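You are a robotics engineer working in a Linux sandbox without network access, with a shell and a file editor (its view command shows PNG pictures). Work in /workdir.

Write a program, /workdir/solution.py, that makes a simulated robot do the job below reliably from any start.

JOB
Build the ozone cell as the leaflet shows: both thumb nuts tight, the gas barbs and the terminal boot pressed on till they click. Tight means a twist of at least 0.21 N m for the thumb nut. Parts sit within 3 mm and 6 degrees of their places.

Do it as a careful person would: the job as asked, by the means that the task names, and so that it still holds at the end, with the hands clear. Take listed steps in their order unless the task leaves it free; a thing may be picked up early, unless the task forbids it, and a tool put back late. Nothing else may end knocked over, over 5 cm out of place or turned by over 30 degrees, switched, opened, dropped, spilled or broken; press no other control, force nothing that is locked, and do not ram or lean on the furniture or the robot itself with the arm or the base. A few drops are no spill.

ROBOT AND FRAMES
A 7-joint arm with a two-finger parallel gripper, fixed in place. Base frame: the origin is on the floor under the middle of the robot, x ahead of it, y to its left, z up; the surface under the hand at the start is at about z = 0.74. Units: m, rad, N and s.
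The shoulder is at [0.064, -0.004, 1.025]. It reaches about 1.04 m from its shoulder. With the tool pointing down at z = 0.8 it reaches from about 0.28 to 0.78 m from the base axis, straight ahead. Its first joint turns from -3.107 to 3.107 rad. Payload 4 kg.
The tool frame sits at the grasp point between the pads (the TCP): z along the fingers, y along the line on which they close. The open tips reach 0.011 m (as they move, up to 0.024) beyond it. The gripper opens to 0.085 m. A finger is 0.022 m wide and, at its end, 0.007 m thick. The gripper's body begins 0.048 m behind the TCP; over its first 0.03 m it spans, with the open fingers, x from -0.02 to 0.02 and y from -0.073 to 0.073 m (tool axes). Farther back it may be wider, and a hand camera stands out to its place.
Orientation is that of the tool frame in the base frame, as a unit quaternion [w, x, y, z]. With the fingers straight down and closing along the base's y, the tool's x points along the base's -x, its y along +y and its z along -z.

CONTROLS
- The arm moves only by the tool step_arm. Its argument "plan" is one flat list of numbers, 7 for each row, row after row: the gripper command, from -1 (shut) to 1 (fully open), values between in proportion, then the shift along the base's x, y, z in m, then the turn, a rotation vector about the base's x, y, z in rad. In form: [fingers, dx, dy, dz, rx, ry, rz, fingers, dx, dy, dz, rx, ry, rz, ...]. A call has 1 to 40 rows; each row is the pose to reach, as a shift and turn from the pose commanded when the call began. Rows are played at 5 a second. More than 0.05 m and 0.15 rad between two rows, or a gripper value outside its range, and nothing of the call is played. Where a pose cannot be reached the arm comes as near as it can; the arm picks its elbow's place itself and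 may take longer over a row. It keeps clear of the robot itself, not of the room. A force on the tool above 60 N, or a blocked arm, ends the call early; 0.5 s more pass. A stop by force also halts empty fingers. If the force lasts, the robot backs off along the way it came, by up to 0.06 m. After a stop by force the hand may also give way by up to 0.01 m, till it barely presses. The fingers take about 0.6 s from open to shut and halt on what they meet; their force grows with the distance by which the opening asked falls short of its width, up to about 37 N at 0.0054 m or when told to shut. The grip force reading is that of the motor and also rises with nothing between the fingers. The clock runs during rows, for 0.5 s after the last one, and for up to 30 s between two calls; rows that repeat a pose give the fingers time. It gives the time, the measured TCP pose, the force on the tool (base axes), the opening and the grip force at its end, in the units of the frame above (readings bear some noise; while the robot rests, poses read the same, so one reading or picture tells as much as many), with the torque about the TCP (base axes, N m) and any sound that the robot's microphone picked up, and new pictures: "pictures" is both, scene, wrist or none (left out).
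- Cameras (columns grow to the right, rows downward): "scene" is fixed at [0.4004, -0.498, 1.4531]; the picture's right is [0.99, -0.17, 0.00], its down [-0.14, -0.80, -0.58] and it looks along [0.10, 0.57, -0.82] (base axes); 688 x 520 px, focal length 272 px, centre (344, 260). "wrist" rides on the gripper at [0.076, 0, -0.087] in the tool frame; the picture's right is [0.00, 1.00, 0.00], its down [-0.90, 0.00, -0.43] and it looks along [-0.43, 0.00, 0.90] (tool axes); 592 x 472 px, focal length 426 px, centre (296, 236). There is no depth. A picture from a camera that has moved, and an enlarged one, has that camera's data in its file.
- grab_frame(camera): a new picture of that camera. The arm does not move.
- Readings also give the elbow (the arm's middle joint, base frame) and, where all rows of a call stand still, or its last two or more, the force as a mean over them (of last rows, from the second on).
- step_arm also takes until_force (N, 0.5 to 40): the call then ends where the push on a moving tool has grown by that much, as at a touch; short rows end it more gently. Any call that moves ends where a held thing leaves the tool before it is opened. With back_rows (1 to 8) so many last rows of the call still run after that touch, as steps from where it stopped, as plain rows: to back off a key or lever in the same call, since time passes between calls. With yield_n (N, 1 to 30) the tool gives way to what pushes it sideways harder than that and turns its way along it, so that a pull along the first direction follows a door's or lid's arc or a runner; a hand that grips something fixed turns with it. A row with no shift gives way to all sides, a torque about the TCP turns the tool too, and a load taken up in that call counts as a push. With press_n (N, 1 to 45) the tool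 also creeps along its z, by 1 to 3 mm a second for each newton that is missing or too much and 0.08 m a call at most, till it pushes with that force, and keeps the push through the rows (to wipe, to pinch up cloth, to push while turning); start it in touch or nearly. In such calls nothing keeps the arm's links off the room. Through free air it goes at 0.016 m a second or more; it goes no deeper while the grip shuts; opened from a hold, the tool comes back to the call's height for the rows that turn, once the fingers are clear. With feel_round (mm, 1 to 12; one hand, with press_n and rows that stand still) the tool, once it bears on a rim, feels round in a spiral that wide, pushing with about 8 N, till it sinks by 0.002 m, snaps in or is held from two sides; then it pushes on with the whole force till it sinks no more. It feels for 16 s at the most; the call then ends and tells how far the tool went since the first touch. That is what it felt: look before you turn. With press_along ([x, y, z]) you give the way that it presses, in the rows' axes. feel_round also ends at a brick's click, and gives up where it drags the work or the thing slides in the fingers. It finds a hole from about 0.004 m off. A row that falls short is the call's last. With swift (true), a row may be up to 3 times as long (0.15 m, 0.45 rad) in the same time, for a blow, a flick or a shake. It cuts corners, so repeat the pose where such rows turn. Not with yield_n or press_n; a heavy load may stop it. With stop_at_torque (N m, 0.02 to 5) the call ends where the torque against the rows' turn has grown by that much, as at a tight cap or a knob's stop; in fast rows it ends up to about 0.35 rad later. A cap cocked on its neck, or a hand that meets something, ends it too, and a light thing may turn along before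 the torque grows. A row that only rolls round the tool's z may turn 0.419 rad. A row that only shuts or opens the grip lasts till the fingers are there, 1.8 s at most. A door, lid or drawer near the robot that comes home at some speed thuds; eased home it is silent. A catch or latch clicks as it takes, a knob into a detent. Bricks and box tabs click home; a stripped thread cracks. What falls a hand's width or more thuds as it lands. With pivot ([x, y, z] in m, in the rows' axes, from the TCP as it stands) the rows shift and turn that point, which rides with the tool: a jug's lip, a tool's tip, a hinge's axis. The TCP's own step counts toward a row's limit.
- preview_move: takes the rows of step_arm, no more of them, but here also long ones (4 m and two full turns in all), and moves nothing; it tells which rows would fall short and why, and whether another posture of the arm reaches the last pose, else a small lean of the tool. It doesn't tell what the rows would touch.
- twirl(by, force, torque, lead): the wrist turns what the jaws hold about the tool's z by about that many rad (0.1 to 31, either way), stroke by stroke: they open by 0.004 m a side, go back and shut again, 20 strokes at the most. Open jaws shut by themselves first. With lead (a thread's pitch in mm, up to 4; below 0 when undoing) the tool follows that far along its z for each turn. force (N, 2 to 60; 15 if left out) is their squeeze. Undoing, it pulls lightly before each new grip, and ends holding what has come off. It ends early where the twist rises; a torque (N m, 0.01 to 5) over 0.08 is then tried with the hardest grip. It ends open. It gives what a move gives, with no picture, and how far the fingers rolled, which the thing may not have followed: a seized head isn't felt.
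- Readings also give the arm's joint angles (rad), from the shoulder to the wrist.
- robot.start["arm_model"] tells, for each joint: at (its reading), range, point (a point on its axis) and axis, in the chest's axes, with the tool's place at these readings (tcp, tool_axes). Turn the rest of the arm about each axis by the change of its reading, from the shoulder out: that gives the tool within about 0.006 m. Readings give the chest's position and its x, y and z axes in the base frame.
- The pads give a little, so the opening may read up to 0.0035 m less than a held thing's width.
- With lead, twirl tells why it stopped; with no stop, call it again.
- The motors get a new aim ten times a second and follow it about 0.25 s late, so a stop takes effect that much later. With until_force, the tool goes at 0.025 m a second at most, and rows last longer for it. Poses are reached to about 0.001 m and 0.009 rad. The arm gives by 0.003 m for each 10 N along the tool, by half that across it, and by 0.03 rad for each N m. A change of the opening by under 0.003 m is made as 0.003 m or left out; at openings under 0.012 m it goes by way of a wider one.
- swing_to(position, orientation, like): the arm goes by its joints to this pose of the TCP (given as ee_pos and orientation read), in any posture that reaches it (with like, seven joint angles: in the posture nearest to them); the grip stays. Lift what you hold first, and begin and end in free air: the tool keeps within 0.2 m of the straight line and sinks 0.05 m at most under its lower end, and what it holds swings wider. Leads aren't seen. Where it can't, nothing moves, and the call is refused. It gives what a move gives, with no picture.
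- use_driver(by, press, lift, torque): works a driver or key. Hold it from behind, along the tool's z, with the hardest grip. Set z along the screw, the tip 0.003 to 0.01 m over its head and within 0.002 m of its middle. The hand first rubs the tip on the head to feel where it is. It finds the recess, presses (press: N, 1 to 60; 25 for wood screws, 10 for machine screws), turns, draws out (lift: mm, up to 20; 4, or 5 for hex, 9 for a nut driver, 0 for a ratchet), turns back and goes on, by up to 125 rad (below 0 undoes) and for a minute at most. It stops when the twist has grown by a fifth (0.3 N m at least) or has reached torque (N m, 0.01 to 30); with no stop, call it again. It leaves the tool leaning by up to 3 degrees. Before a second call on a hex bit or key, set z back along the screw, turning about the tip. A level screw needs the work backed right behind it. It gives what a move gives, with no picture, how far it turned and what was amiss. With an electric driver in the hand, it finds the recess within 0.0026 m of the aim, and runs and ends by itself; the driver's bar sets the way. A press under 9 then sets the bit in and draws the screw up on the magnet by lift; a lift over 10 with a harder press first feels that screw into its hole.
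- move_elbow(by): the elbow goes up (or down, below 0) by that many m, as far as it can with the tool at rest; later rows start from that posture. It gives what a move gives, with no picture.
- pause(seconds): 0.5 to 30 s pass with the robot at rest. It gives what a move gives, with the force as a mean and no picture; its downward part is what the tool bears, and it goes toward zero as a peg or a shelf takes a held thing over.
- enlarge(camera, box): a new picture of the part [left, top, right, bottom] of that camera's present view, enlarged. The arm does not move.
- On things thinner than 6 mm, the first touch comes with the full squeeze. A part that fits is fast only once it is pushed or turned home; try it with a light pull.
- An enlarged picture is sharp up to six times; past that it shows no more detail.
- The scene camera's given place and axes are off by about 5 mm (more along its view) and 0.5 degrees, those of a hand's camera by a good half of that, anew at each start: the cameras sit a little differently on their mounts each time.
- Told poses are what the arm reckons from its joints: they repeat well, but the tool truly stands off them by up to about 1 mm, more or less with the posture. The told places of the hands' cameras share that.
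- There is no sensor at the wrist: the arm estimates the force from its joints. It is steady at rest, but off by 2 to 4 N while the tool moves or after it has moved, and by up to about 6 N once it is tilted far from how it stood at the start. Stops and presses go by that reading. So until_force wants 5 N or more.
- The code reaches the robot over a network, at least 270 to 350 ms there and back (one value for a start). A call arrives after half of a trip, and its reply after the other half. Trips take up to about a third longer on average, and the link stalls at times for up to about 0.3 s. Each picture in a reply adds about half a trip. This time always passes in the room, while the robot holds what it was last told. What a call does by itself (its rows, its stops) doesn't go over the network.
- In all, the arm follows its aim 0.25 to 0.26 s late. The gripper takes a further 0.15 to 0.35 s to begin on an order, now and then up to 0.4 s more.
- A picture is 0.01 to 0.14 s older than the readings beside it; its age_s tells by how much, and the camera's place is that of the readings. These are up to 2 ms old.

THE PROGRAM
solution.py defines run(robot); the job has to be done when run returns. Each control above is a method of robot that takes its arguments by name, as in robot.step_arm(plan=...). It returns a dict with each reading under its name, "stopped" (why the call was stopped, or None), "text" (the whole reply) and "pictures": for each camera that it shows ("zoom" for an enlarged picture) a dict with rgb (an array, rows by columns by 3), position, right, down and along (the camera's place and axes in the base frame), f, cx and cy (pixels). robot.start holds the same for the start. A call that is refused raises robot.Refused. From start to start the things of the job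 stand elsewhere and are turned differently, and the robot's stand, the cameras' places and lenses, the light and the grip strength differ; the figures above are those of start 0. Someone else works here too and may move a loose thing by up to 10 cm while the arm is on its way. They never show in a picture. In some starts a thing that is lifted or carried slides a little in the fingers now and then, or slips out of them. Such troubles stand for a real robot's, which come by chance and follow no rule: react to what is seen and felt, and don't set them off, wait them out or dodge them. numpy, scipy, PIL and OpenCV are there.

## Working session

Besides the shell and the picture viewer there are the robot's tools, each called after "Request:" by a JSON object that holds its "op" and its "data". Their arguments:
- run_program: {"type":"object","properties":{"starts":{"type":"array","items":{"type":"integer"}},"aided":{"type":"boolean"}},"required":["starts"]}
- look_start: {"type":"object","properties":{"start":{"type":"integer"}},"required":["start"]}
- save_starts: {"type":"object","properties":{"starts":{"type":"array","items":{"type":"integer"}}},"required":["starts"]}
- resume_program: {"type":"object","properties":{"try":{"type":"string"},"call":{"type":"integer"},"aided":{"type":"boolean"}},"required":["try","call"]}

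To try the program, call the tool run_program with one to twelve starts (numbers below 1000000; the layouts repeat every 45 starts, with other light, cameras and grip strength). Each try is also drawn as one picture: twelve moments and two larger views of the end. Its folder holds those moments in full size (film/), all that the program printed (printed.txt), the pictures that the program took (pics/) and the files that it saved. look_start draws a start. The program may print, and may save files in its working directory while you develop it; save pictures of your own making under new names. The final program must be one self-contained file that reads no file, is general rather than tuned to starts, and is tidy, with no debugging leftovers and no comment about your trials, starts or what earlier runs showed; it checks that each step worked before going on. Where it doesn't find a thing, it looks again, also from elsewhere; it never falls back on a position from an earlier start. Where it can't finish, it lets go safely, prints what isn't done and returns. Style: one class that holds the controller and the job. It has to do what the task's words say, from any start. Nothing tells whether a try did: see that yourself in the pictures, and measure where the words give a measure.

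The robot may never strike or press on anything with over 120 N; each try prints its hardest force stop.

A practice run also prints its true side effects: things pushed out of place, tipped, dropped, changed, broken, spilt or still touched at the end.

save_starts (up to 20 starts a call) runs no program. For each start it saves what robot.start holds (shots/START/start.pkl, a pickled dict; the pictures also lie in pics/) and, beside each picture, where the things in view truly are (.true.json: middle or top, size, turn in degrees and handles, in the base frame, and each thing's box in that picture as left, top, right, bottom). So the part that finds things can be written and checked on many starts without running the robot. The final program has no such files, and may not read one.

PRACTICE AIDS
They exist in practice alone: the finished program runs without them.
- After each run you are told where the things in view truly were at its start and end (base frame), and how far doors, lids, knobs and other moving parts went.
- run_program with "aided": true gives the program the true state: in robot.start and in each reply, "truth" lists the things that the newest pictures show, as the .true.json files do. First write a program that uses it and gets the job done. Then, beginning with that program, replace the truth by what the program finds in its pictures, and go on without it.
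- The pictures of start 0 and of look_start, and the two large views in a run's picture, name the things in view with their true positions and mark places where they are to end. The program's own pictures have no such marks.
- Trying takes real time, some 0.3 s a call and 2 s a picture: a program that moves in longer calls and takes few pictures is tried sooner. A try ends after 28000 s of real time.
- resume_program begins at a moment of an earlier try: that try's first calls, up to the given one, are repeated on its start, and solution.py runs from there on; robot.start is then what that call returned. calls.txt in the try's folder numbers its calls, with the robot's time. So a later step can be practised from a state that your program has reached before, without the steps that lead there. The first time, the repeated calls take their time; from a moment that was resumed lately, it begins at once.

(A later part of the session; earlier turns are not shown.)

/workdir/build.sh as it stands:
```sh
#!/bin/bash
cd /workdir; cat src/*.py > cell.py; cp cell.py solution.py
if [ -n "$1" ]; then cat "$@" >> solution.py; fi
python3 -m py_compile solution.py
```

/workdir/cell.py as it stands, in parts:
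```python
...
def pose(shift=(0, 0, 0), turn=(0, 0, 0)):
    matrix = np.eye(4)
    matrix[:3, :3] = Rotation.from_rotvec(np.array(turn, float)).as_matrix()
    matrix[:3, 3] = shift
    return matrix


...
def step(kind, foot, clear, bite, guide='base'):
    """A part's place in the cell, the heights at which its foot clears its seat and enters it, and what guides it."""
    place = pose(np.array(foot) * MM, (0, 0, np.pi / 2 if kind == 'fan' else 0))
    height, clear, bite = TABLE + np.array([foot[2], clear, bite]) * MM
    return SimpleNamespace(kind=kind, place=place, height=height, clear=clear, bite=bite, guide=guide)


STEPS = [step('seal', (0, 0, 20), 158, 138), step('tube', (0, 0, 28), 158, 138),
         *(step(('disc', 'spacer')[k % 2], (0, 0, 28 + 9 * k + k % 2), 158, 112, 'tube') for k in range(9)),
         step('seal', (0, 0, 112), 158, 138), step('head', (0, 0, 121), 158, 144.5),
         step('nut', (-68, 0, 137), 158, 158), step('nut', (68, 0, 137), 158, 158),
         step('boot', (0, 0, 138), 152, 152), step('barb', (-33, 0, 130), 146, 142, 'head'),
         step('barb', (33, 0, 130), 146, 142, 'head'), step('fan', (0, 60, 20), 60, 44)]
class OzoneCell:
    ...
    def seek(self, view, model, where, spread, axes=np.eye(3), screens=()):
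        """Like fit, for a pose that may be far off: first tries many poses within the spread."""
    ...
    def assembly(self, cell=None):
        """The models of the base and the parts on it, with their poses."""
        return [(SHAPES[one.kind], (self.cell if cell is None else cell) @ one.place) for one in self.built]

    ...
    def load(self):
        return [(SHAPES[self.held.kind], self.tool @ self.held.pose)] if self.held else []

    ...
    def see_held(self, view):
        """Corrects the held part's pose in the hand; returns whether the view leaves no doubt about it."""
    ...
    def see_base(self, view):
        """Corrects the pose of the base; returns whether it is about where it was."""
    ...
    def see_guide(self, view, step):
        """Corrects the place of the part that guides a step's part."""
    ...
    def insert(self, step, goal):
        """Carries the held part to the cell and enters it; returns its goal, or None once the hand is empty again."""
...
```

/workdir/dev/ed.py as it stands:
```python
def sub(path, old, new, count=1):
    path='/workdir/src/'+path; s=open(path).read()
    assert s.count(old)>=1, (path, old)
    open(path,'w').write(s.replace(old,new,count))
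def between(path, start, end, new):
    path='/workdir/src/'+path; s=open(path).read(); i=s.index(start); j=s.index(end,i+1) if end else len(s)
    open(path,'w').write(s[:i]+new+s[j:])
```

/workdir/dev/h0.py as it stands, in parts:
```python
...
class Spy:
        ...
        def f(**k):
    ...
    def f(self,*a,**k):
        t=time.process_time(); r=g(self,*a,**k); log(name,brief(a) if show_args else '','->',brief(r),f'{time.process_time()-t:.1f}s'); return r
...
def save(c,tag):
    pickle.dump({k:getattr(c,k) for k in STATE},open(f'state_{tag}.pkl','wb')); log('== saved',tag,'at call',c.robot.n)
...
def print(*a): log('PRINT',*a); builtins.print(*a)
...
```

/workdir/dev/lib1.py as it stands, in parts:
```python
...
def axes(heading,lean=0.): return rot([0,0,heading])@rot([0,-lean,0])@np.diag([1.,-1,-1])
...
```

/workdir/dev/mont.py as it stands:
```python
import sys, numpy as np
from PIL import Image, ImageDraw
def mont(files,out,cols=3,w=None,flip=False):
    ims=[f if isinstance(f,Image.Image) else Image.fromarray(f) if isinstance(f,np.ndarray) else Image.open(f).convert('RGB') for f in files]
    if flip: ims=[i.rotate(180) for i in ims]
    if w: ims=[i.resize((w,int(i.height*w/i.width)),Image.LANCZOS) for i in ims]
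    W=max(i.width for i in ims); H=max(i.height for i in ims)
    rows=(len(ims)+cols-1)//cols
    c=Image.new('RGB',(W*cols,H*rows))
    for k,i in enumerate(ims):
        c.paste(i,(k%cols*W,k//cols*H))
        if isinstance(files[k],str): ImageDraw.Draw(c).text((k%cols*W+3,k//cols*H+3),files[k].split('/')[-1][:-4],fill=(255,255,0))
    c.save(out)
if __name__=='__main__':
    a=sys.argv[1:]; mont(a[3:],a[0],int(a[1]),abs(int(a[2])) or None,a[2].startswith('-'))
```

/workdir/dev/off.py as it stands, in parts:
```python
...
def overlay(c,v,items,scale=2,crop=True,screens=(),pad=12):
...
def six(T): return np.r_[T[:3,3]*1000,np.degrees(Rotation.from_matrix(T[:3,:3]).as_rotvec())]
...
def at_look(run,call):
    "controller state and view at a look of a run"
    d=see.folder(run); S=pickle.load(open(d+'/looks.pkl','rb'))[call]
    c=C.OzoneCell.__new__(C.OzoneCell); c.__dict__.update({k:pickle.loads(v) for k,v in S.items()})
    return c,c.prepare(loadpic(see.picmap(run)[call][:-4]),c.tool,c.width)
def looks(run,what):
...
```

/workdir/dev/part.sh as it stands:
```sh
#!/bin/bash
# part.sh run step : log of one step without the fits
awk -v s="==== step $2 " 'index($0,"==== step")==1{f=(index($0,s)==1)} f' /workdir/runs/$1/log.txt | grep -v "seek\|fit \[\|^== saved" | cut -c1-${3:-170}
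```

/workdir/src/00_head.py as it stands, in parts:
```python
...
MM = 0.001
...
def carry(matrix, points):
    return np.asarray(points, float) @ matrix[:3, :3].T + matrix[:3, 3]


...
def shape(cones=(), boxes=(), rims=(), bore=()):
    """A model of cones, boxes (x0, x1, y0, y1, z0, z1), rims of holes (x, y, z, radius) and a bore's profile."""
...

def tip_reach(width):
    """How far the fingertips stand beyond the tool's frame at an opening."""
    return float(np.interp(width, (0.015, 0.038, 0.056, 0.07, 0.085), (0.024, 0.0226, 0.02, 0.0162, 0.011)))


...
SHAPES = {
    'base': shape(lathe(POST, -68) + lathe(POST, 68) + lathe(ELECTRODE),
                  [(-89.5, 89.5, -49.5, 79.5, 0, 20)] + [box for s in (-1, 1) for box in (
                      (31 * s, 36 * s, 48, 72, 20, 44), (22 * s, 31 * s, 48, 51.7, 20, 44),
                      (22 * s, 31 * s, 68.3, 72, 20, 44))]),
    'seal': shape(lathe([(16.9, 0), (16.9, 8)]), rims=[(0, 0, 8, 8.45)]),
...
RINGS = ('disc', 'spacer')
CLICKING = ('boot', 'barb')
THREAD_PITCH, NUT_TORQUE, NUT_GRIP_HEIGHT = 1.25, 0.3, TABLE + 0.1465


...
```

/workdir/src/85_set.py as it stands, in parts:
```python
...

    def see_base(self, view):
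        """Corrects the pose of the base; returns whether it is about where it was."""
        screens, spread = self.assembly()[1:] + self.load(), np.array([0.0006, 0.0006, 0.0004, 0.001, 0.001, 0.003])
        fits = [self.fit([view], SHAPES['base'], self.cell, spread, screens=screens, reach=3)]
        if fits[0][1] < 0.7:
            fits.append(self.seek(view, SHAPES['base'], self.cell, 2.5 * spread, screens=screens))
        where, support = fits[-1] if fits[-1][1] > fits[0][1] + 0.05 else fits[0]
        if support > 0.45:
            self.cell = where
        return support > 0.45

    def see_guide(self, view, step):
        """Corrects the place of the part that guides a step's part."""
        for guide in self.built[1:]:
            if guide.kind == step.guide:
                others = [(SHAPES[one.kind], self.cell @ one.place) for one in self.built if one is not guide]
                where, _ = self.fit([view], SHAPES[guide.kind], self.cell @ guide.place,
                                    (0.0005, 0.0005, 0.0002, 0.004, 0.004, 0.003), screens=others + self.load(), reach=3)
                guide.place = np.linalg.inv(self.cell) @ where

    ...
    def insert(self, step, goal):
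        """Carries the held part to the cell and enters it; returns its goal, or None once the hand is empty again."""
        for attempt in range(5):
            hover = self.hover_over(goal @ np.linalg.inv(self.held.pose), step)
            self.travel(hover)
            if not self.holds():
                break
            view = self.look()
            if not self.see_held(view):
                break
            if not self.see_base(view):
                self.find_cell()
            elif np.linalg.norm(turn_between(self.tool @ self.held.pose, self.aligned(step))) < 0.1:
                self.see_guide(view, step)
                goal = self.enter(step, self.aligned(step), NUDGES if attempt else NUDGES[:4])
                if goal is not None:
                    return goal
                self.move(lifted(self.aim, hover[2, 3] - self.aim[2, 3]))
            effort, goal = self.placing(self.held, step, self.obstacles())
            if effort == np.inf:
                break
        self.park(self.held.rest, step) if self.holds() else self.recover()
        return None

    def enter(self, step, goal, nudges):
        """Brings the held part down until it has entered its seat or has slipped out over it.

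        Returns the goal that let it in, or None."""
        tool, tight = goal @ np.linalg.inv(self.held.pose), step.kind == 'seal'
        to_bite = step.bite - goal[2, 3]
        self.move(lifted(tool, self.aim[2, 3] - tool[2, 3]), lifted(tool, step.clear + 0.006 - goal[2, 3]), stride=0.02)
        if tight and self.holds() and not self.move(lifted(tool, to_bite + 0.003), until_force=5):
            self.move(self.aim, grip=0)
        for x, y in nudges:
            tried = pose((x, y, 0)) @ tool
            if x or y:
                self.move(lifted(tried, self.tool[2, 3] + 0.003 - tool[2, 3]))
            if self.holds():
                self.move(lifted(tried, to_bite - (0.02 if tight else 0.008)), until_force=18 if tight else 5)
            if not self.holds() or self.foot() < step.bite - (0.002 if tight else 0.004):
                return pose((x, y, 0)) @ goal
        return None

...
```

View /workdir/runs/026_start2/film.png

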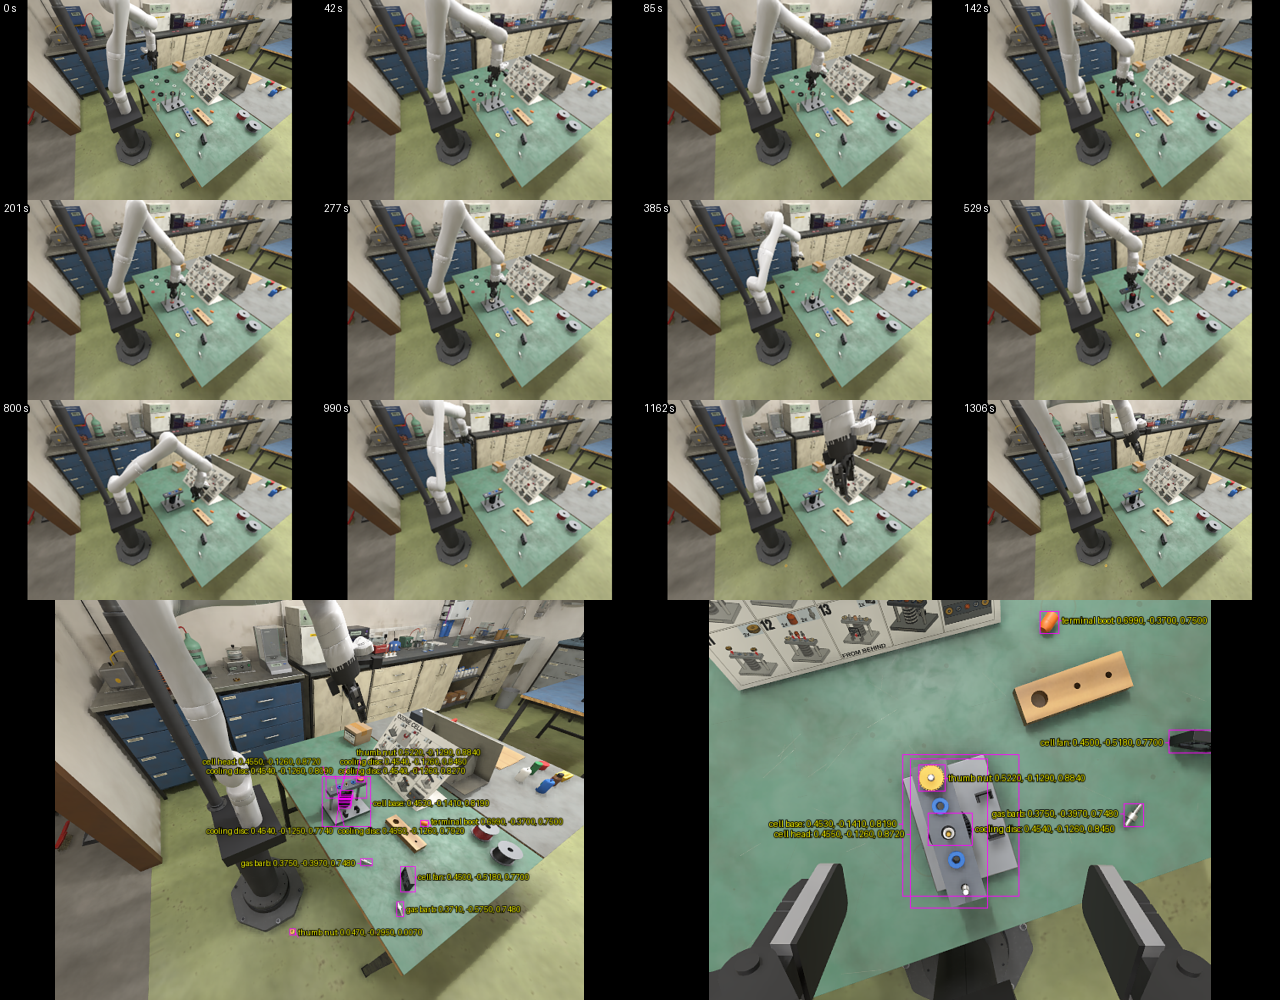

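```bash
cd /workdir; dev/part.sh 026_start12 16 | cut -c1-170 | sed -n 10,75p; echo; dev/part.sh 026_start5 16 | cut -c1-170 | grep -E "fit|seek|grab|enter|until"; cat dev/see.py dev/off.py
```

```text
   #427 step_arm 4r  t 1093.7 [572.3 -86.3 795.1] F [ 1. -0.  1.] w 0.0169 0.0   
   #428 step_arm 1r {'until_force': 8} t 1095.6 [572.1 -85.9 766.7] F [2. 0. 1.] w 0.0169 0.0   
   #429 step_arm 1r  t 1097.0 [572.1 -85.9 767.1] F [2. 1. 1.] w 0.0079 43.9   
   #430 step_arm 5r  t 1098.9 [572.  -86.8 867.5] F [ 2. -0. -2.] w 0.0079 43.9   
take (barb/l[589. -97.]s1.58 T[573.3 -86.7 767.2] 0.009) -> True 0.0s
   #431 step_arm 4r  t 1100.8 [572.4 -86.1 975.4] F [2. 0. 0.] w 0.0079 44.4   
   #432 swing_to   t 1106.9 [684.8 242.3 926.9] F [ 1. -2. -1.] w 0.0079 43.5   
   #433 swing_to   t 1111.5 [522.8 144.4 974.5] F [ 3.  1. -1.] w 0.0079 43.8   
   #434 step_arm 2r  t 1112.7 [523.  144.2 945.7] F [2. 1. 0.] w 0.0079 43.8   
   #435 grab_frame
see_held (view) -> True 0.1s
see_base (view) -> True 0.3s
   #436 step_arm 3r  t 1115.1 [549.7 129.9 931.5] F [3. 1. 2.] w 0.0079 43.8   
   #437 step_arm 1r {'until_force': 5} t 1116.6 [549.7 130.1 923. ] F [2. 1. 2.] w 0.0079 43.9 stopped in row 1: FORCE;  
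   #438 step_arm 1r  t 1117.7 [549.8 131.1 926.1] F [ 2.  1. -1.] w 0.0079 44.3   
   #439 step_arm 1r {'until_force': 5} t 1119.0 [549.9 130.9 923.1] F [2. 1. 1.] w 0.0079 44.0 stopped in row 1: FORCE;  
   #440 step_arm 1r  t 1120.1 [548.5 130.1 926. ] F [ 3.  1. -1.] w 0.0079 43.9   
   #441 step_arm 1r {'until_force': 5} t 1121.5 [548.4 130.1 922.9] F [3. 1. 1.] w 0.0079 44.6 stopped in row 1: FORCE;  
   #442 step_arm 1r  t 1122.5 [550.4 129.3 926.6] F [ 1.  2. -2.] w 0.0079 44.1   
   #443 step_arm 1r {'until_force': 5} t 1123.8 [549.7 129.6 923. ] F [2. 2. 1.] w 0.0079 44.2 stopped in row 1: FORCE;  
enter (barb T[567.4 120.1 869.8] [4]) -> None 0.0s
   #444 step_arm 1r  t 1124.9 [549.7 129.  945.4] F [ 2.  2. -2.] w 0.0079 43.8   
   #445 step_arm 1r  t 1126.0 [523.1 144.7 945. ] F [ 3. -0. -0.] w 0.0079 43.9   
   #446 grab_frame
see_held (view) -> True 0.1s
see_base (view) -> False 0.3s
   #447 step_arm 7r  t 1129.2 [ 523.6  144.9 1157.7] F [2. 0. 0.] w 0.0079 43.9   
   #448 swing_to   t 1134.6 [ 617.   332.8 1255.7] F [ 2. -1. -0.] w 0.0079 43.8   
   #449 swing_to   t 1140.0 [ 475.4   70.9 1187.8] F [1. 2. 0.] w 0.0079 43.9   
   #450 step_arm 2r  t 1141.2 [ 475.5   71.1 1187.7] F [1. 2. 0.] w 0.0079 43.7   
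   #451 grab_frame
observe  -> (barb/l[497. -79.]s1.39) 0.2s
find_cell () -> None 4.4s
   #452 step_arm 2r  t 1147.3 [ 475.5   71.2 1187.7] F [1. 2. 0.] w 0.0079 43.8   
   #453 swing_to   t 1152.7 [ 616.8  330.1 1253.3] F [3. 1. 0.] w 0.0079 43.2   
   #454 swing_to   t 1158.2 [ 525.3  141.2 1158. ] F [ 4. -1. -0.] w 0.0079 43.8   
   #455 step_arm 7r  t 1160.4 [526.4 141.4 943.9] F [ 2. -1.  1.] w 0.0079 43.8   
   #456 grab_frame
see_held (view) -> True 0.1s
see_base (view) -> True 0.3s
   #457 step_arm 3r  t 1162.8 [551.6 125.4 929.6] F [3. 0. 2.] w 0.0079 44.1   
   #458 step_arm 1r {'until_force': 5} t 1164.4 [551.4 125.6 922.1] F [ 2.  1. -1.] w 0.0079 44.3 stopped in row 1: FORCE;  
   #459 step_arm 1r  t 1165.4 [552.8 126.2 925.2] F [ 2.  1. -1.] w 0.0079 43.8   
   #460 step_arm 1r {'until_force': 5} t 1166.7 [552.4 126.  922. ] F [2. 1. 0.] w 0.0079 43.6 stopped in row 1: FORCE;  
   #461 step_arm 1r  t 1167.8 [551.4 126.6 925.9] F [ 2.  2. -1.] w 0.0079 43.8   
   #462 step_arm 1r {'until_force': 5} t 1169.2 [551.2 126.2 920.3] F [ 2.  2. -1.] w 0.0079 43.6 stopped in row 1: FORCE;  
   #463 step_arm 1r  t 1170.2 [552.  125.5 923.7] F [ 2.  2. -1.] w 0.0079 44.0   
   #464 step_arm 1r {'until_force': 5} t 1171.6 [551.4 125.7 920.7] F [ 2.  2. -1.] w 0.0079 43.8 stopped in row 1: FORCE;  
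   #465 step_arm 1r  t 1172.6 [553.3 126.6 923.9] F [ 2.  2. -2.] w 0.0079 44.2   
   #466 step_arm 1r {'until_force': 5} t 1173.9 [552.9 126.1 922. ] F [ 2.  1. -0.] w 0.0079 44.1 stopped in row 1: FORCE;  
   #467 step_arm 1r  t 1174.9 [550.8 126.7 925.3] F [ 4.  1. -0.] w 0.0079 43.6   
   #468 step_arm 1r {'until_force': 5} t 1176.2 [550.5 126.2 912.4] F [2. 2. 2.] w 0.0079 43.6   
enter (barb T[569.2 115.2 870.8] [8]) -> T[568.2 115.1 870.8] 0.0s
insert (barb T[566.3 118.8 869.8]) -> T[568.2 115.1 870.8] 6.2s
   #469 step_arm 1r {'until_force': 30.0} t 1177.3 [550.6 126.1 912.1] F [1. 1. 7.] w 0.0079 44.1   
   #470 step_arm 1r  t 1178.3 [550.6 126.1 911.8] F [-0.  2. 15.] w 0.0079 43.8   
   #471 step_arm 1r  t 1179.4 [550.6 126.2 911.6] F [-2.  2. 22.] w 0.0079 43.7   
   #472 step_arm 1r  t 1180.4 [550.2 126.4 910.1] F [-3.  2. 25.] w 0.0079 44.0  {'heard': 'snap'} 
   #473 step_arm 1r  t 1181.4 [550.4 126.2 910.6] F [2. 1. 2.] w 0.0079 43.2   
push (T[551.9 124.8 910.3] 50) -> None 0.0s
   #474 step_arm 1r  t 1182.8 [550.8 126.9 910.6] F [1. 0. 1.] w 0.0169 0.1   
   #475 step_arm 1r  t 1183.8 [550.4 126.1 945.7] F [ 2.  2. -1.] w 0.0169 0.0   
   #476 step_arm 1r  t 1184.9 [524.4 141.6 945. ] F [ 5. -0.  1.] w 0.0169 0.2   
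   #477 grab_frame
see_base (view) -> True 0.1s
rise (barb T[-32.6  -1.  130. ] T[551.9 124.8 910.3]) -> 0.000784 0.2s

   #408 grab_frame
   #410 step_arm 1r {'until_force': 8} t 1059.7 [ 409.5 -148.5  765.8] F [ 1. -1.  0.] w 0.0168 0.0   
   #417 grab_frame
   #419 step_arm 1r {'until_force': 5} t 1075.5 [586.   62.  916.2] F [ 0. -0.  2.] w 0.008 44.7 stopped in row 1: FORCE;  
   #421 step_arm 1r {'until_force': 5} t 1077.8 [586.2  63.1 916.3] F [0. 1. 2.] w 0.008 44.7 stopped in row 1: FORCE;  
   #423 step_arm 1r {'until_force': 5} t 1080.2 [585.2  63.1 915.8] F [ 1. -1.  2.] w 0.008 45.4 stopped in row 1: FORCE;  
   #425 step_arm 1r {'until_force': 5} t 1082.5 [586.1  61.9 916.6] F [-1.  1.  2.] w 0.008 45.1 stopped in row 1: FORCE;  
enter (barb T[592.5  43.7 871. ] [4]) -> None 0.0s
   #428 grab_frame
   #430 step_arm 1r {'until_force': 5} t 1089.1 [584.5  62.7 906.9] F [ 0. -1.  2.] w 0.008 44.7   
enter (barb T[592.6  43.6 871.1] [8]) -> T[592.6  43.6 871.1] 0.0s
   #431 step_arm 1r {'until_force': 30.0} t 1090.1 [584.5  62.7 906.5] F [-1. -1.  5.] w 0.008 44.7   
   #439 grab_frame
"see.py run call... : montage of the pictures of these calls -> /tmp/a.png"
import sys,glob,re
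sys.path.insert(0,'/workdir/dev')
from mont import mont
def folder(run): return sorted(glob.glob(f'/workdir/runs/{run}*'))[0]
def picmap(run):
    d=folder(run); calls=[int(m) for m in re.findall(r'#(\d+) (?:grab_frame|enlarge)',open(d+'/log.txt').read())]
    files=sorted((f for f in glob.glob(d+'/pics/*.png') if not f.split('/')[-1].startswith('000')),key=lambda f:int(f.split('/')[-1].split('_')[0]))
    return dict(zip(calls,files[-len(calls):]))
if __name__=='__main__':
    m=picmap(sys.argv[1]); cs=[int(a) for a in sys.argv[2:]] or list(m)
    n=len(cs); cols=min(n,3) if n<=6 else 4 if n<=12 else 6
    mont([m[c] for c in cs],'/tmp/a.png',cols,min(592,1500//cols)); print(cs)
"offline helpers"
import sys,glob,pickle,json,numpy as np,cv2
from PIL import Image
sys.path[:0]=['/workdir','/workdir/dev']
np.set_printoptions(precision=2,suppress=True,linewidth=170)
from mont import mont
import cell as C
from cell import *
def blank():
    c=C.OzoneCell.__new__(C.OzoneCell); c.mount=np.eye(4); c.things=[]; c.fitted=[]; c.cell=None; c.mat=None; c.heights=None; c.held=None
    return c
def T_of(p):
    T=pose(p['tcp']); T[:3,:3]=p['R']; return T
def data():
    for f in sorted(glob.glob('/workdir/runs/008_start*/data.pkl'),key=lambda f:int(f.split('start')[1].split('/')[0])): yield int(f.split('start')[1].split('/')[0]),pickle.load(open(f,'rb'))
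def true_cell(D):
    b=[t for t in D['truth'] if t['name']=='cell base'][0]
    return pose((*b['centre'][:2],TABLE),(0,0,np.radians(b['yaw'])))@pose((0,-0.015,0))
def overlay(c,v,items,scale=2,crop=True,screens=(),pad=12):
    im=cv2.resize(v.rgb,None,fx=scale,fy=scale,interpolation=cv2.INTER_CUBIC); allp=[]
    for m,T in items:
        m=SHAPES[m] if isinstance(m,str) else m
        P,t=c.outline(v,m,T,[*screens,*v.screens])
        if not len(P): continue
        px,n=c.normals(v,T,P,t); miss,ok=c.match(v,px,n,1.5); allp.append(px)
        for p,k in zip(px,ok&(abs(miss)<0.8)): cv2.circle(im,tuple(np.round(((p+.5)*scale-.5)*8).astype(int)),6,(0,255,0) if k else (255,0,255),-1,shift=3)
    if crop and allp:
        a=np.vstack(allp); l,t=np.maximum(a.min(0)-pad,0)*scale; r,b=(a.max(0)+pad)*scale; im=im[int(t):int(b),int(l):int(r)]
    return im
def loadpic(path):
    p=json.load(open(path+'.json')); p['rgb']=np.array(Image.open(path+'.png').convert('RGB')); return p
def state(run,tag):
    c=C.OzoneCell.__new__(C.OzoneCell); c.__dict__.update(pickle.load(open(glob.glob(f'/workdir/runs/{run}*/state_{tag}.pkl')[0],'rb'))); return c
def view_of(c,run,n,width=0.05):
    p=loadpic(glob.glob(f'/workdir/runs/{run}*/pics/{n:03d}_*.png')[0][:-4]); c.tool=c.told_pose(p)@np.linalg.inv(c.on_hand if hasattr(c,'on_hand') else c.lens.told); c.width=width
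    return c.prepare(p,c.tool,width)
def show(*ims):
    h=max(i.shape[0] for i in ims); Image.fromarray(np.hstack([np.pad(i,((0,h-i.shape[0]),(0,4),(0,0))) for i in ims])).save('/tmp/a.png')
def six(T): return np.r_[T[:3,3]*1000,np.degrees(Rotation.from_matrix(T[:3,:3]).as_rotvec())]
import see,re
def at_look(run,call):
    "controller state and view at a look of a run"
    d=see.folder(run); S=pickle.load(open(d+'/looks.pkl','rb'))[call]
    c=C.OzoneCell.__new__(C.OzoneCell); c.__dict__.update({k:pickle.loads(v) for k,v in S.items()})
    return c,c.prepare(loadpic(see.picmap(run)[call][:-4]),c.tool,c.width)
def looks(run,what):
    "calls of the pictures that were followed by a log line starting with what"
    out=[]; call=None; kind=None
    for l in open(see.folder(run)+'/log.txt'):
        if m:=re.search(r'#(\d+) grab_frame',l): call=int(m[1])
        if l.startswith('==== step'): kind=l.split()[-1]
        if l.startswith(what): out.append((kind,call))
    return out
```

```bash
cd /workdir; cat > /tmp/v.py <<'E'
import sys; sys.path.insert(0,'/workdir/dev')
from off import *
ims=[]
for run,call in (('026_start12',435),('026_start12',456),('026_start5',417),('026_start5',428)):
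    c,v=at_look(run,call)
    st=STEPS[16]
    c0=c.cell.copy(); c.see_held(v); ok=c.see_base(v); c.see_guide(v,st)
    head=[b for b in c.built if b.kind=='head'][0]
    print(run,call,ok,six(np.linalg.inv(c0)@c.cell),six(head.place),six(c.held.pose))
    im=overlay(c,v,[('head',c.cell@head.place),('barb',c.tool@c.held.pose)],scale=2,crop=False,screens=c.load())
    im2=overlay(c,v,[('base',c.cell)],scale=2,crop=False,screens=c.assembly()[1:]+c.load())
    m=(im2!=cv2.resize(v.rgb,None,fx=2,fy=2,interpolation=cv2.INTER_CUBIC)).any(2); im[m]=im2[m]
    ims.append(im[150:850,250:950])
Image.fromarray(np.vstack([np.hstack(ims[:2]),np.hstack(ims[2:])])).save('/tmp/a.png')
E
python3 /tmp/v.py
```

```text
026_start12 435 True [-1.13  1.22  0.01  0.01 -0.02  0.11] [ -0.15  -0.05 120.97  -0.     0.02  -0.02] [-35.55   0.12  25.45   0.14  99.76   0.12]
026_start12 456 True [1.12 0.92 1.05 0.05 0.01 0.17] [  0.18  -0.03 121.06  -0.01  -0.    -0.08] [-35.81   0.06  25.24   0.1   99.57   0.16]
026_start5 417 True [ 0.03 -0.34  0.18  0.   -0.   -0.03] [ -0.24  -0.59 121.06   0.03   0.01  -0.02] [-34.33   0.46  18.11  -0.    90.13  -0.17]
026_start5 428 True [ 0.13 -0.02  0.05 -0.    0.    0.  ] [ -0.32  -0.65 121.06   0.01   0.04  -0.  ] [-34.25   0.21  18.21   0.03  90.2   -0.19]
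```

View /tmp/a.png

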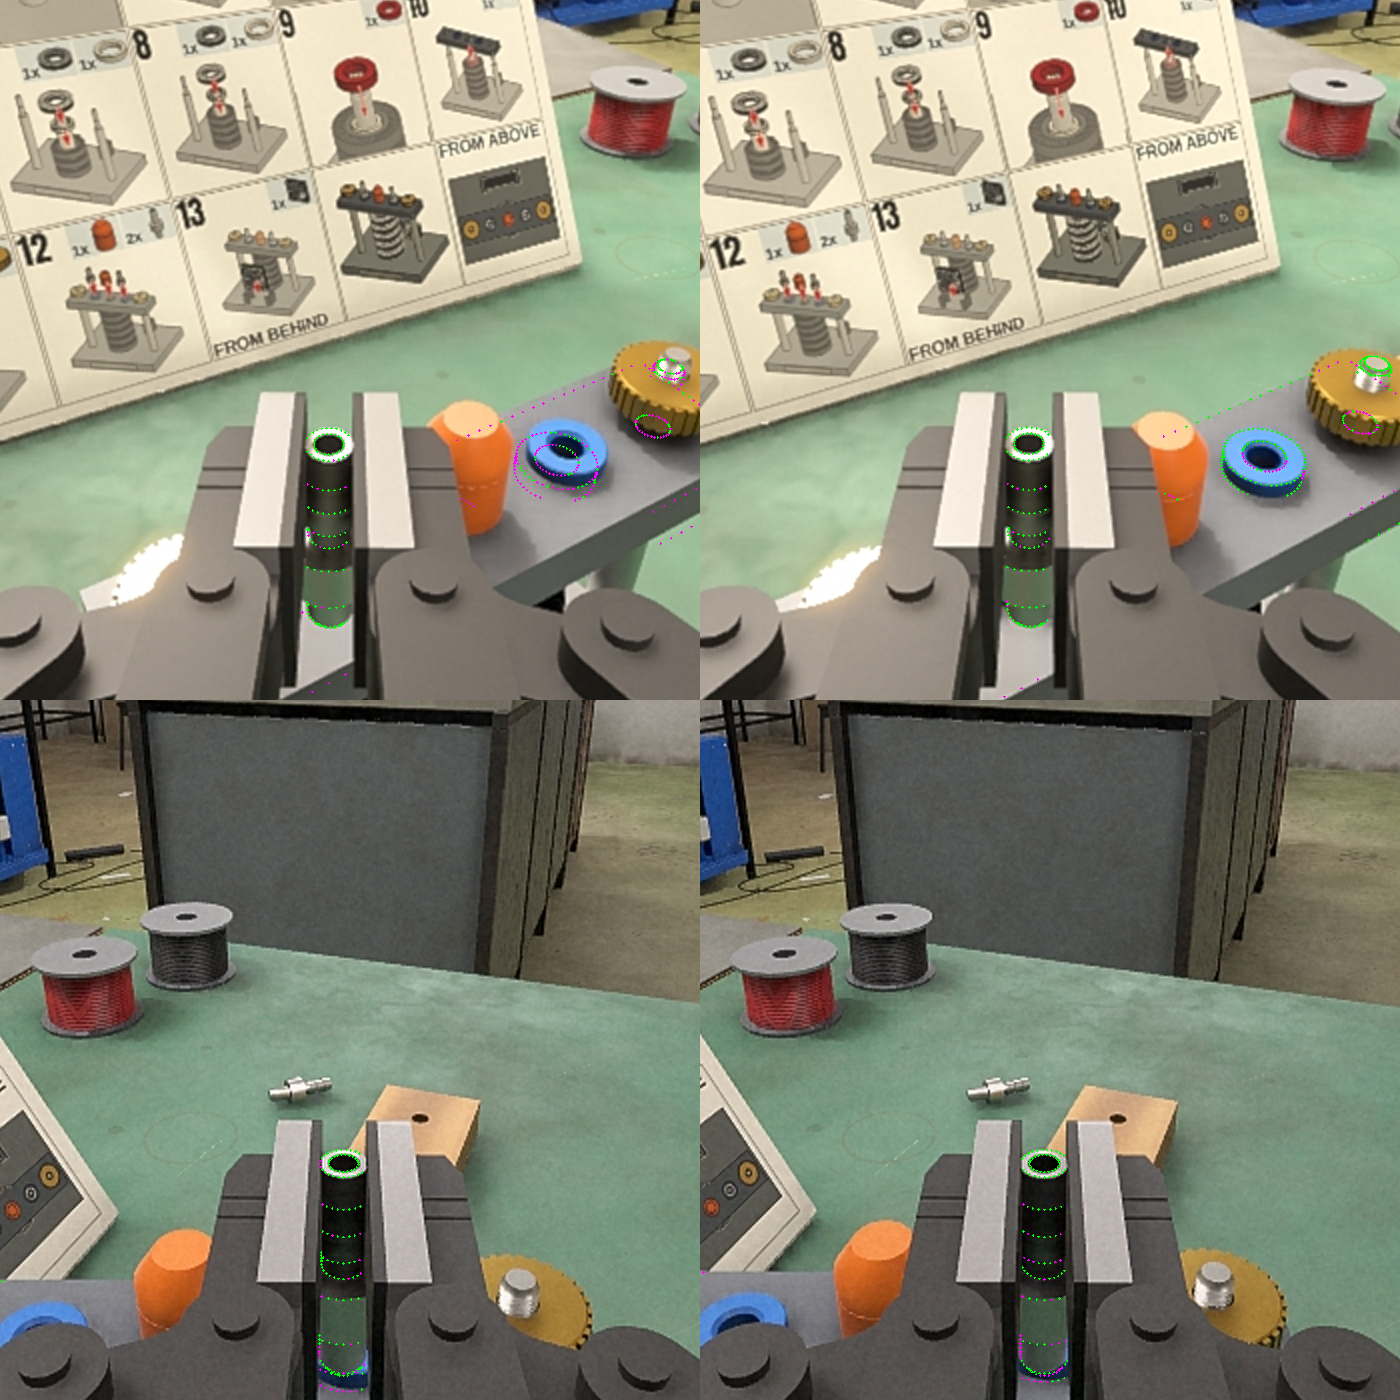

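```bash
cd /workdir; cp -r src /tmp/src_v2b; cat > /tmp/e.py <<'E'
import sys; sys.path.insert(0,'/workdir/dev')
from ed import *
sub('00_head.py','''def tip_reach(width):''','''def joined(parts):
    """One model of several parts, which stand upright at their places and square to the axes."""
    placed = [(SHAPES[one.kind], *one.place[:3, 3]) for one in parts]
    return shape(np.vstack([model.cones + (x, y, z, z, 0, 0) for model, x, y, z in placed]) / MM,
                 np.vstack([model.boxes + [[x], [y], [z]] for model, x, y, z in placed]) / MM,
                 np.vstack([model.rims + (x, y, z, 0) for model, x, y, z in placed]) / MM)


def tip_reach(width):''')
between('85_set.py','    def see_base(self, view):','    def see_guide(','''    def see_base(self, view):
        """Corrects the pose of the base, going by it and the parts fixed to it; returns whether it is about there."""
        model = joined([one for one in self.built if one.kind in FIXED])
        screens = [(SHAPES[one.kind], self.cell @ one.place) for one in self.built if one.kind not in FIXED]
        screens, spread = screens + self.load(), np.array([0.0006, 0.0006, 0.0004, 0.001, 0.001, 0.003])
        fits = [self.fit([view], model, self.cell, spread, screens=screens, reach=3)]
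        if fits[0][1] < 0.7:
            fits.append(self.seek(view, model, self.cell, spread * (3.5, 3.5, 2, 2, 2, 2.5), screens=screens))
        where, support = fits[-1] if fits[-1][1] > fits[0][1] + 0.05 else fits[0]
        if support > 0.45:
            self.cell = where
        return support > 0.45

''')
sub('00_head.py',"CLICKING = ('boot', 'barb')\n","CLICKING = ('boot', 'barb')\nFIXED = ('base', 'head', 'nut', *CLICKING)\n")
E
python3 /tmp/e.py; ./build.sh; cat > dev/t_base.py <<'E'
import sys,time; sys.path.insert(0,'/workdir/dev')
from off import *
for run in sys.argv[1:]:
    for kind,call in looks(run,'see_base'):
        if kind not in ('nut','boot','barb','fan'): continue
        c,v=at_look(run,call); c0=c.cell.copy(); sp=np.array([0.0006, 0.0006, 0.0004, 0.001, 0.001, 0.003])
        scr=c.assembly()[1:]+c.load()
        a,sa=c.fit([v],SHAPES['base'],c0,sp,screens=scr,reach=3); b,sb=c.seek(v,SHAPES['base'],c0,2.5*sp,screens=scr)
        old=b if sb>sa+.05 and sa<.7 else a
        sups=[]; f=c.fit
        def fit(*a,**k): r=f(*a,**k); sups.append(round(r[1],2)); return r
        c.fit=fit; t=time.time(); c.see_base(v); t=time.time()-t
        top=lambda T:(carry(T,(0,0,.14))-carry(c0,(0,0,.14)))*1000
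        if kind!='nut' or max(sups)<.6: print(run[4:],kind,call,'held' if c.held else '    ','old',top(old).round(1),f'{sa:.2f} {sb:.2f}','new',top(c.cell).round(1),sups,f'{t:.1f}s')
E
OMP_NUM_THREADS=1 python3 dev/t_base.py 026_start12 026_start5 026_start9 026_start4
```

```text
start12 boot 411 held old [-0.8  2.9 -0.1] 0.43 0.70 new [-0.4  2.7 -0. ] [0.4, 0.41, 0.72] 0.6s
start12 boot 422      old [-0.1 -0.1 -0.1] 0.56 0.56 new [ 0.2 -0.1 -0. ] [0.6, 0.62, 0.62] 0.6s
start12 barb 435 held old [1.2 1.2 0. ] 0.33 0.50 new [ 3.1 -3.8  0.8] [0.29, 0.29, 0.71] 0.7s
start12 barb 446 held old [ 0. -0.  0.] 0.42 0.45 new [ 1.6 -4.7  1.4] [0.29, 0.31, 0.69] 0.7s
start12 barb 456 held old [ 0.8 -1.1  1.1] 0.35 0.77 new [ 1.1 -1.5  0.9] [0.31, 0.31, 0.7] 0.6s
start12 barb 477      old [-0.2 -0.3  0.1] 0.92 0.92 new [-0.2 -0.3  0.1] [0.71] 0.2s
start12 barb 492 held old [-2.5  2.2 -1. ] 0.41 0.73 new [-2.4  2.3 -1. ] [0.35, 0.35, 0.66] 1.0s
start12 barb 504      old [ 0.   0.2 -0.1] 0.71 0.72 new [ 0.   0.2 -0.1] [0.64, 0.65, 0.65] 1.0s
start12 fan 513 held old [ 0.3 -0.9  0.2] 0.66 0.66 new [ 0.3 -0.9  0.2] [0.66, 0.68, 0.67] 0.8s
start12 fan 523      old [ 0.1 -0.2  0.2] 0.52 0.53 new [ 0.  -0.2  0.4] [0.56, 0.57, 0.57] 0.9s
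start5 boot 390 held old [ 1.2 -0.8  0.7] 0.42 0.88 new [ 0.8 -0.6  1.1] [0.36, 0.45, 0.64] 0.4s
start5 boot 402      old [-0.   0.1 -0. ] 0.44 0.45 new [-0.  0. -0.] [0.5, 0.5, 0.5] 0.5s
start5 barb 417 held old [ 0.1 -0.3  0.2] 0.84 0.86 new [ 0.2 -0.3  0.2] [0.67, 0.68, 0.68] 0.4s
start5 barb 428 held old [0.1 0.  0.1] 0.87 0.87 new [ 0.1 -0.   0.1] [0.73] 0.1s
start5 barb 439      old [ 0.1 -0.2  0.1] 0.88 0.88 new [-1.   0.3  1.2] [0.58, 0.67, 0.68] 0.4s
start5 barb 453 held old [-0.8  0.  -0.3] 0.84 0.86 new [-1.4  0.5  0.3] [0.54, 0.61, 0.63] 0.7s
start5 barb 465      old [ 0.1  0.  -0.1] 0.88 0.88 new [ 0.1 -0.  -0.1] [0.65, 0.65, 0.65] 0.7s
start5 fan 479 held old [-0.6  0.8 -0.2] 0.64 0.66 new [-0.6  0.7 -0.2] [0.63, 0.65, 0.67] 0.7s
start5 fan 489      old [ 0.2 -0.1 -0. ] 0.47 0.49 new [ 0.2 -0.1 -0. ] [0.49, 0.49, 0.52] 0.6s
start9 nut 325      old [ 0.1  0.2 -0.1] 0.64 0.64 new [ 0.2  0.2 -0.1] [0.56, 0.57, 0.57] 0.5s
start9 nut 340      old [ 0.3 -0.2 -0.1] 0.66 0.67 new [ 0.4 -0.1 -0.1] [0.55, 0.57, 0.57] 0.5s
start9 nut 355      old [-0.3  0.1  0. ] 0.67 0.67 new [-0.3  0.1  0. ] [0.53, 0.53, 0.53] 0.5s
start9 nut 370      old [-0.2 -0.1  0. ] 0.69 0.69 new [-0.1 -0.1  0. ] [0.55, 0.55, 0.55] 0.4s
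start9 boot 382 held old [0.2 0.1 0.1] 0.42 0.45 new [1.5 0.9 0.4] [0.38, 0.41, 0.59] 0.4s
start9 boot 392 held old [0.5 0.5 0.3] 0.70 0.77 new [0.3 0.5 0.4] [0.56, 0.59, 0.61] 0.4s
start9 boot 402      old [ 0.2 -0.1  0.1] 0.37 0.37 new [0. 0. 0.] [0.41, 0.43, 0.44] 0.4s
start9 barb 417 held old [-0.4  0.6  0.4] 0.76 0.76 new [-0.3  0.7  0.2] [0.58, 0.61, 0.62] 0.5s
start9 barb 430      old [0.  0.1 0. ] 0.79 0.79 new [ 0.2 -0.1  0. ] [0.66, 0.68, 0.68] 0.4s
start9 barb 444 held old [ 0.2 -0.7 -0.2] 0.66 0.67 new [ 0.2 -0.8  0. ] [0.68, 0.68, 0.69] 0.8s
start9 barb 454      old [0.2 0.2 0. ] 0.66 0.66 new [0.3 0.1 0.2] [0.66, 0.67, 0.67] 0.7s
start9 fan 466 held old [-0.5 -0.3 -0. ] 0.62 0.62 new [-0.5 -0.3 -0. ] [0.62, 0.62, 0.63] 0.8s
start9 fan 476      old [-0.3  0.1 -0. ] 0.44 0.45 new [-0.3  0.1 -0.1] [0.48, 0.48, 0.51] 0.7s
start4 boot 379 held old [ 1.3  0.9 -0.1] 0.43 0.87 new [1.3 0.9 0.1] [0.43, 0.68, 0.66] 0.5s
start4 boot 389      old [-0.  -0.4 -0.1] 0.53 0.54 new [ 0.  -0.4 -0. ] [0.58, 0.58, 0.58] 0.6s
start4 barb 404 held old [ 0.5 -0.7  0.5] 0.72 0.74 new [ 0.7 -0.5  0.6] [0.72] 0.2s
start4 barb 419      old [ 0.2 -0.   0.1] 0.93 0.93 new [0.1 0.2 0.2] [0.73] 0.2s
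start4 barb 433 held old [-0.6  1.   0.1] 0.40 0.88 new [-0.6  2.4 -0.6] [0.53, 0.57, 0.67] 0.9s
start4 barb 445      old [-0.1 -0.  -0.1] 0.91 0.91 new [ 0.   0.  -0.1] [0.62, 0.62, 0.62] 0.9s
start4 fan 459 held old [-1.5 -0.9 -0.4] 0.35 0.65 new [-1.5 -0.8 -0.5] [0.43, 0.66, 0.67] 0.8s
start4 fan 469      old [-0.1 -0.1  0.1] 0.55 0.55 new [-0.1 -0.1  0. ] [0.6, 0.6, 0.6] 0.8s
```

```bash
cd /workdir; cat > /tmp/v.py <<'E'
import sys; sys.path.insert(0,'/workdir/dev')
from off import *
ims=[]
for run,call in (('026_start4',433),('026_start5',439),('026_start9',402),('026_start12',477)):
    c,v=at_look(run,call); c.see_base(v)
    m=joined([b for b in c.built if b.kind in FIXED])
    im=overlay(c,v,[(m,c.cell)],scale=2,crop=False,screens=[(SHAPES[one.kind], c.cell @ one.place) for one in c.built if one.kind not in FIXED]+c.load())
    ims.append(im[380:900,250:1000])
Image.fromarray(np.vstack([np.hstack(ims[:2]),np.hstack(ims[2:])])).save('/tmp/a.png')
E
python3 /tmp/v.py
```

```text
(no output)
```

View /tmp/a.png

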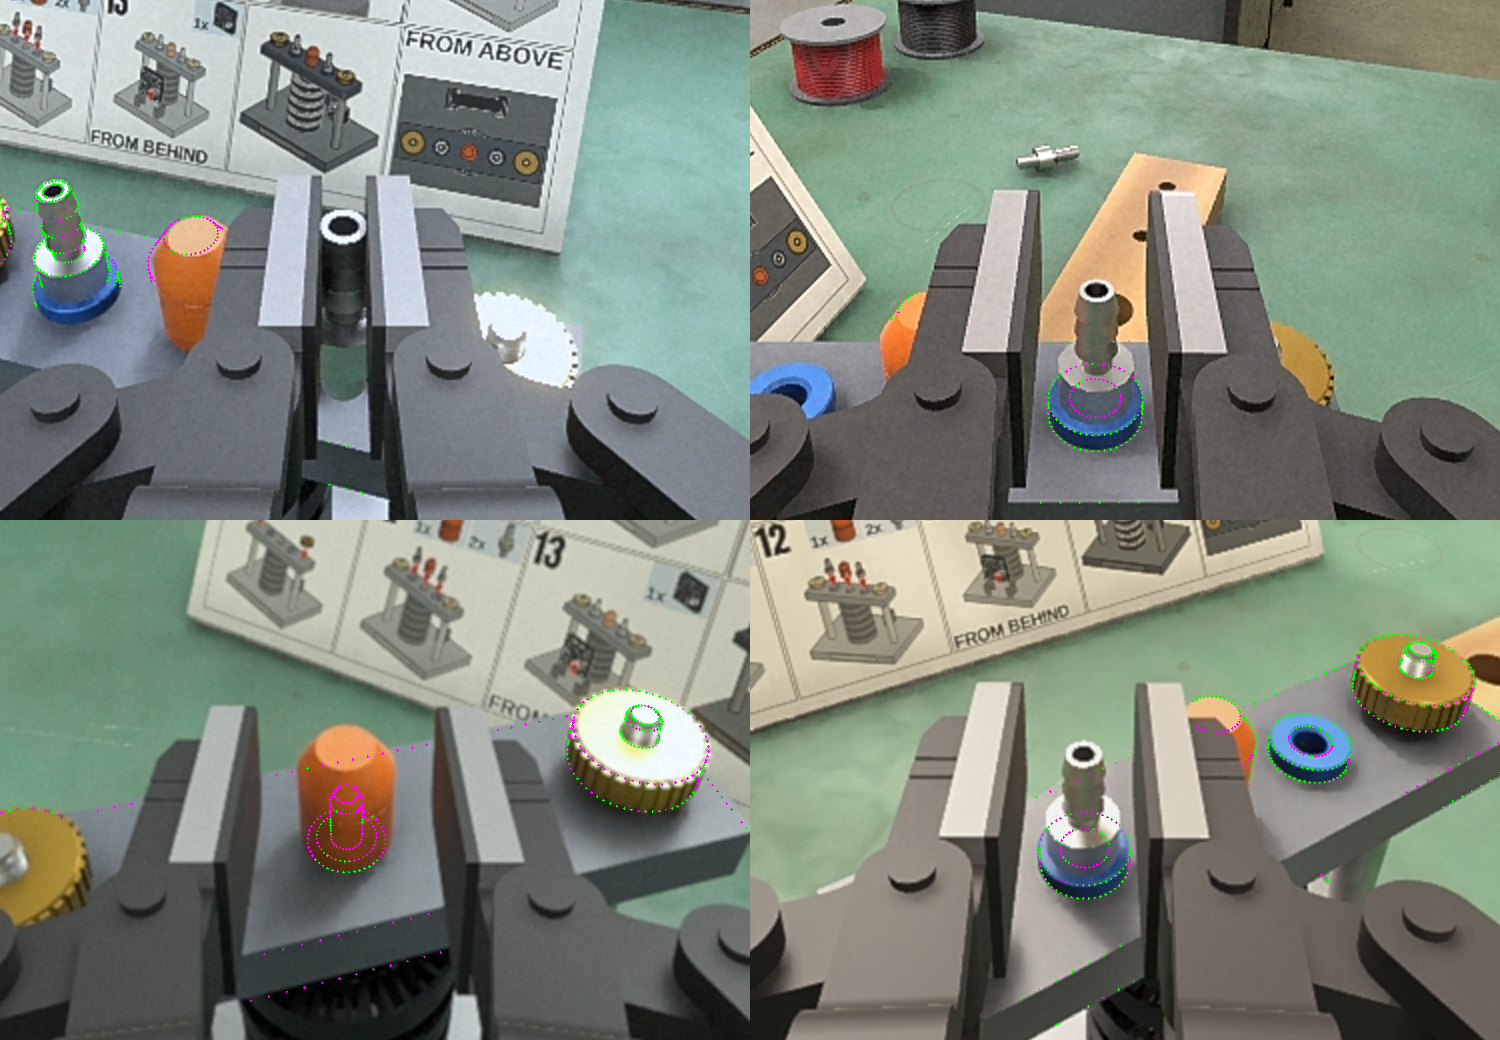

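```bash
cd /workdir; cat > /tmp/e.py <<'E'
import sys; sys.path.insert(0,'/workdir/dev')
from ed import *
between('85_set.py','    def see_base(self, view):','    def see_guide(','''    def see_base(self, view, screens):
        """Corrects the pose of the base, going by it and the parts fixed to it; returns whether it is about there."""
        model = joined([one for one in self.built if one.kind in FIXED])
        screens = screens + [(SHAPES[one.kind], self.cell @ one.place) for one in self.built if one.kind not in FIXED]
        spread = np.array([0.0006, 0.0006, 0.0004, 0.001, 0.001, 0.003])
        fits = [self.fit([view], model, self.cell, spread, screens=screens, reach=3)]
        if fits[0][1] < 0.7:
            fits.append(self.seek(view, model, self.cell, spread * (3.5, 3.5, 1.2, 1.5, 1.5, 2.5), screens=screens))
        where, support = fits[-1] if fits[-1][1] > fits[0][1] + 0.05 else fits[0]
        if support > 0.45:
            self.cell = where
        return support > 0.45

''')
sub('85_set.py',"if not self.see_base(view):","if not self.see_base(view, self.load()):")
sub('85_set.py',"            self.see_base(view)\n","            self.see_base(view, [(SHAPES[step.kind], self.cell @ place)])\n")
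sub('85_set.py',"""                return pose((x, y, 0)) @ goal
""","""                self.cell = pose((x, y, 0)) @ self.cell
                return pose((x, y, 0)) @ goal
""")
E
python3 /tmp/e.py; ./build.sh; python3 - <<'E'
s=open('/workdir/dev/t_base.py').read()
s=s.replace("        scr=c.assembly()","        for b,st in zip(c.built[1:],STEPS):\n            if b.kind in('nut','boot'): b.place[:2,3]=st.place[:2,3]\n        scr=c.assembly()")
s=s.replace("c.see_base(v)","c.see_base(v,c.load() or [(SHAPES[kind],c.cell@STEPS[len(c.built)-1].place)])")
s=s.replace("if kind!='nut' or max(sups)<.6:","if max(sups)<.6 or np.linalg.norm(top(old)-top(c.cell))>.9:")
open('/workdir/dev/t_base.py','w').write(s)
E
(OMP_NUM_THREADS=1 python3 dev/t_base.py 026_start12 026_start5 026_start9 026_start4 > /tmp/o1 &  OMP_NUM_THREADS=1 python3 dev/t_base.py 026_start10 026_start6 026_start7 025_start0 025_start3 > /tmp/o2; wait); cat /tmp/o1 /tmp/o2
```

```text
start12 barb 435 held old [1.2 1.2 0. ] 0.33 0.50 new [ 3.6 -4.3  0.3] [0.29, 0.3, 0.7] 0.6s
start12 barb 446 held old [ 0. -0.  0.] 0.42 0.45 new [ 2.6 -5.8  0.2] [0.29, 0.31, 0.66] 0.6s
start12 barb 456 held old [ 0.8 -1.1  1.1] 0.35 0.77 new [ 1.6 -2.1  0.3] [0.31, 0.3, 0.69] 0.6s
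start5 boot 390 held old [ 1.2 -0.8  0.7] 0.42 0.88 new [ 1.8 -1.4  0.2] [0.36, 0.45, 0.67] 0.4s
start5 barb 439      old [ 0.1 -0.2  0.1] 0.88 0.88 new [-0.9 -0.   0.8] [0.66, 0.66, 0.72] 0.4s
start9 nut 325      old [ 0.1  0.2 -0.1] 0.64 0.64 new [ 0.2  0.2 -0.1] [0.58, 0.58, 0.59] 0.5s
start9 nut 340      old [ 0.3 -0.2 -0.1] 0.66 0.67 new [ 0.4 -0.1 -0.1] [0.56, 0.58, 0.58] 0.5s
start9 nut 355      old [-0.3  0.1  0. ] 0.67 0.67 new [-0.3  0.2  0. ] [0.56, 0.56, 0.55] 0.4s
start9 nut 370      old [-0.2 -0.1  0. ] 0.69 0.69 new [-0.1 -0.1  0. ] [0.56, 0.56, 0.56] 0.4s
start9 boot 382 held old [0.2 0.1 0.1] 0.42 0.45 new [1.8 0.7 0.3] [0.4, 0.41, 0.59] 0.4s
start9 fan 476      old [-0.3  0.1 -0. ] 0.44 0.45 new [-0.3  0.1 -0.1] [0.56, 0.57, 0.58] 0.8s
start4 barb 433 held old [-0.6  1.   0.1] 0.40 0.88 new [-0.8  2.2 -0.2] [0.53, 0.57, 0.67] 0.9s
start10 boot 386 held old [1.2 0.2 0.8] 0.56 0.76 new [0.9 1.2 0. ] [0.57, 0.65, 0.68] 0.5s
start10 barb 434 held old [-0.2  0.9 -0.2] 0.58 0.71 new [-0.7  2.1  0.1] [0.49, 0.55, 0.61] 0.8s
start7 boot 395 held old [0.5 0.9 0.6] 0.49 0.85 new [1.8 1.7 0.1] [0.39, 0.39, 0.77] 0.4s
start7 barb 458 held old [-0.4 -0.1 -0.1] 0.85 0.85 new [-0.6  1.  -0.1] [0.6, 0.66, 0.66] 0.9s
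```

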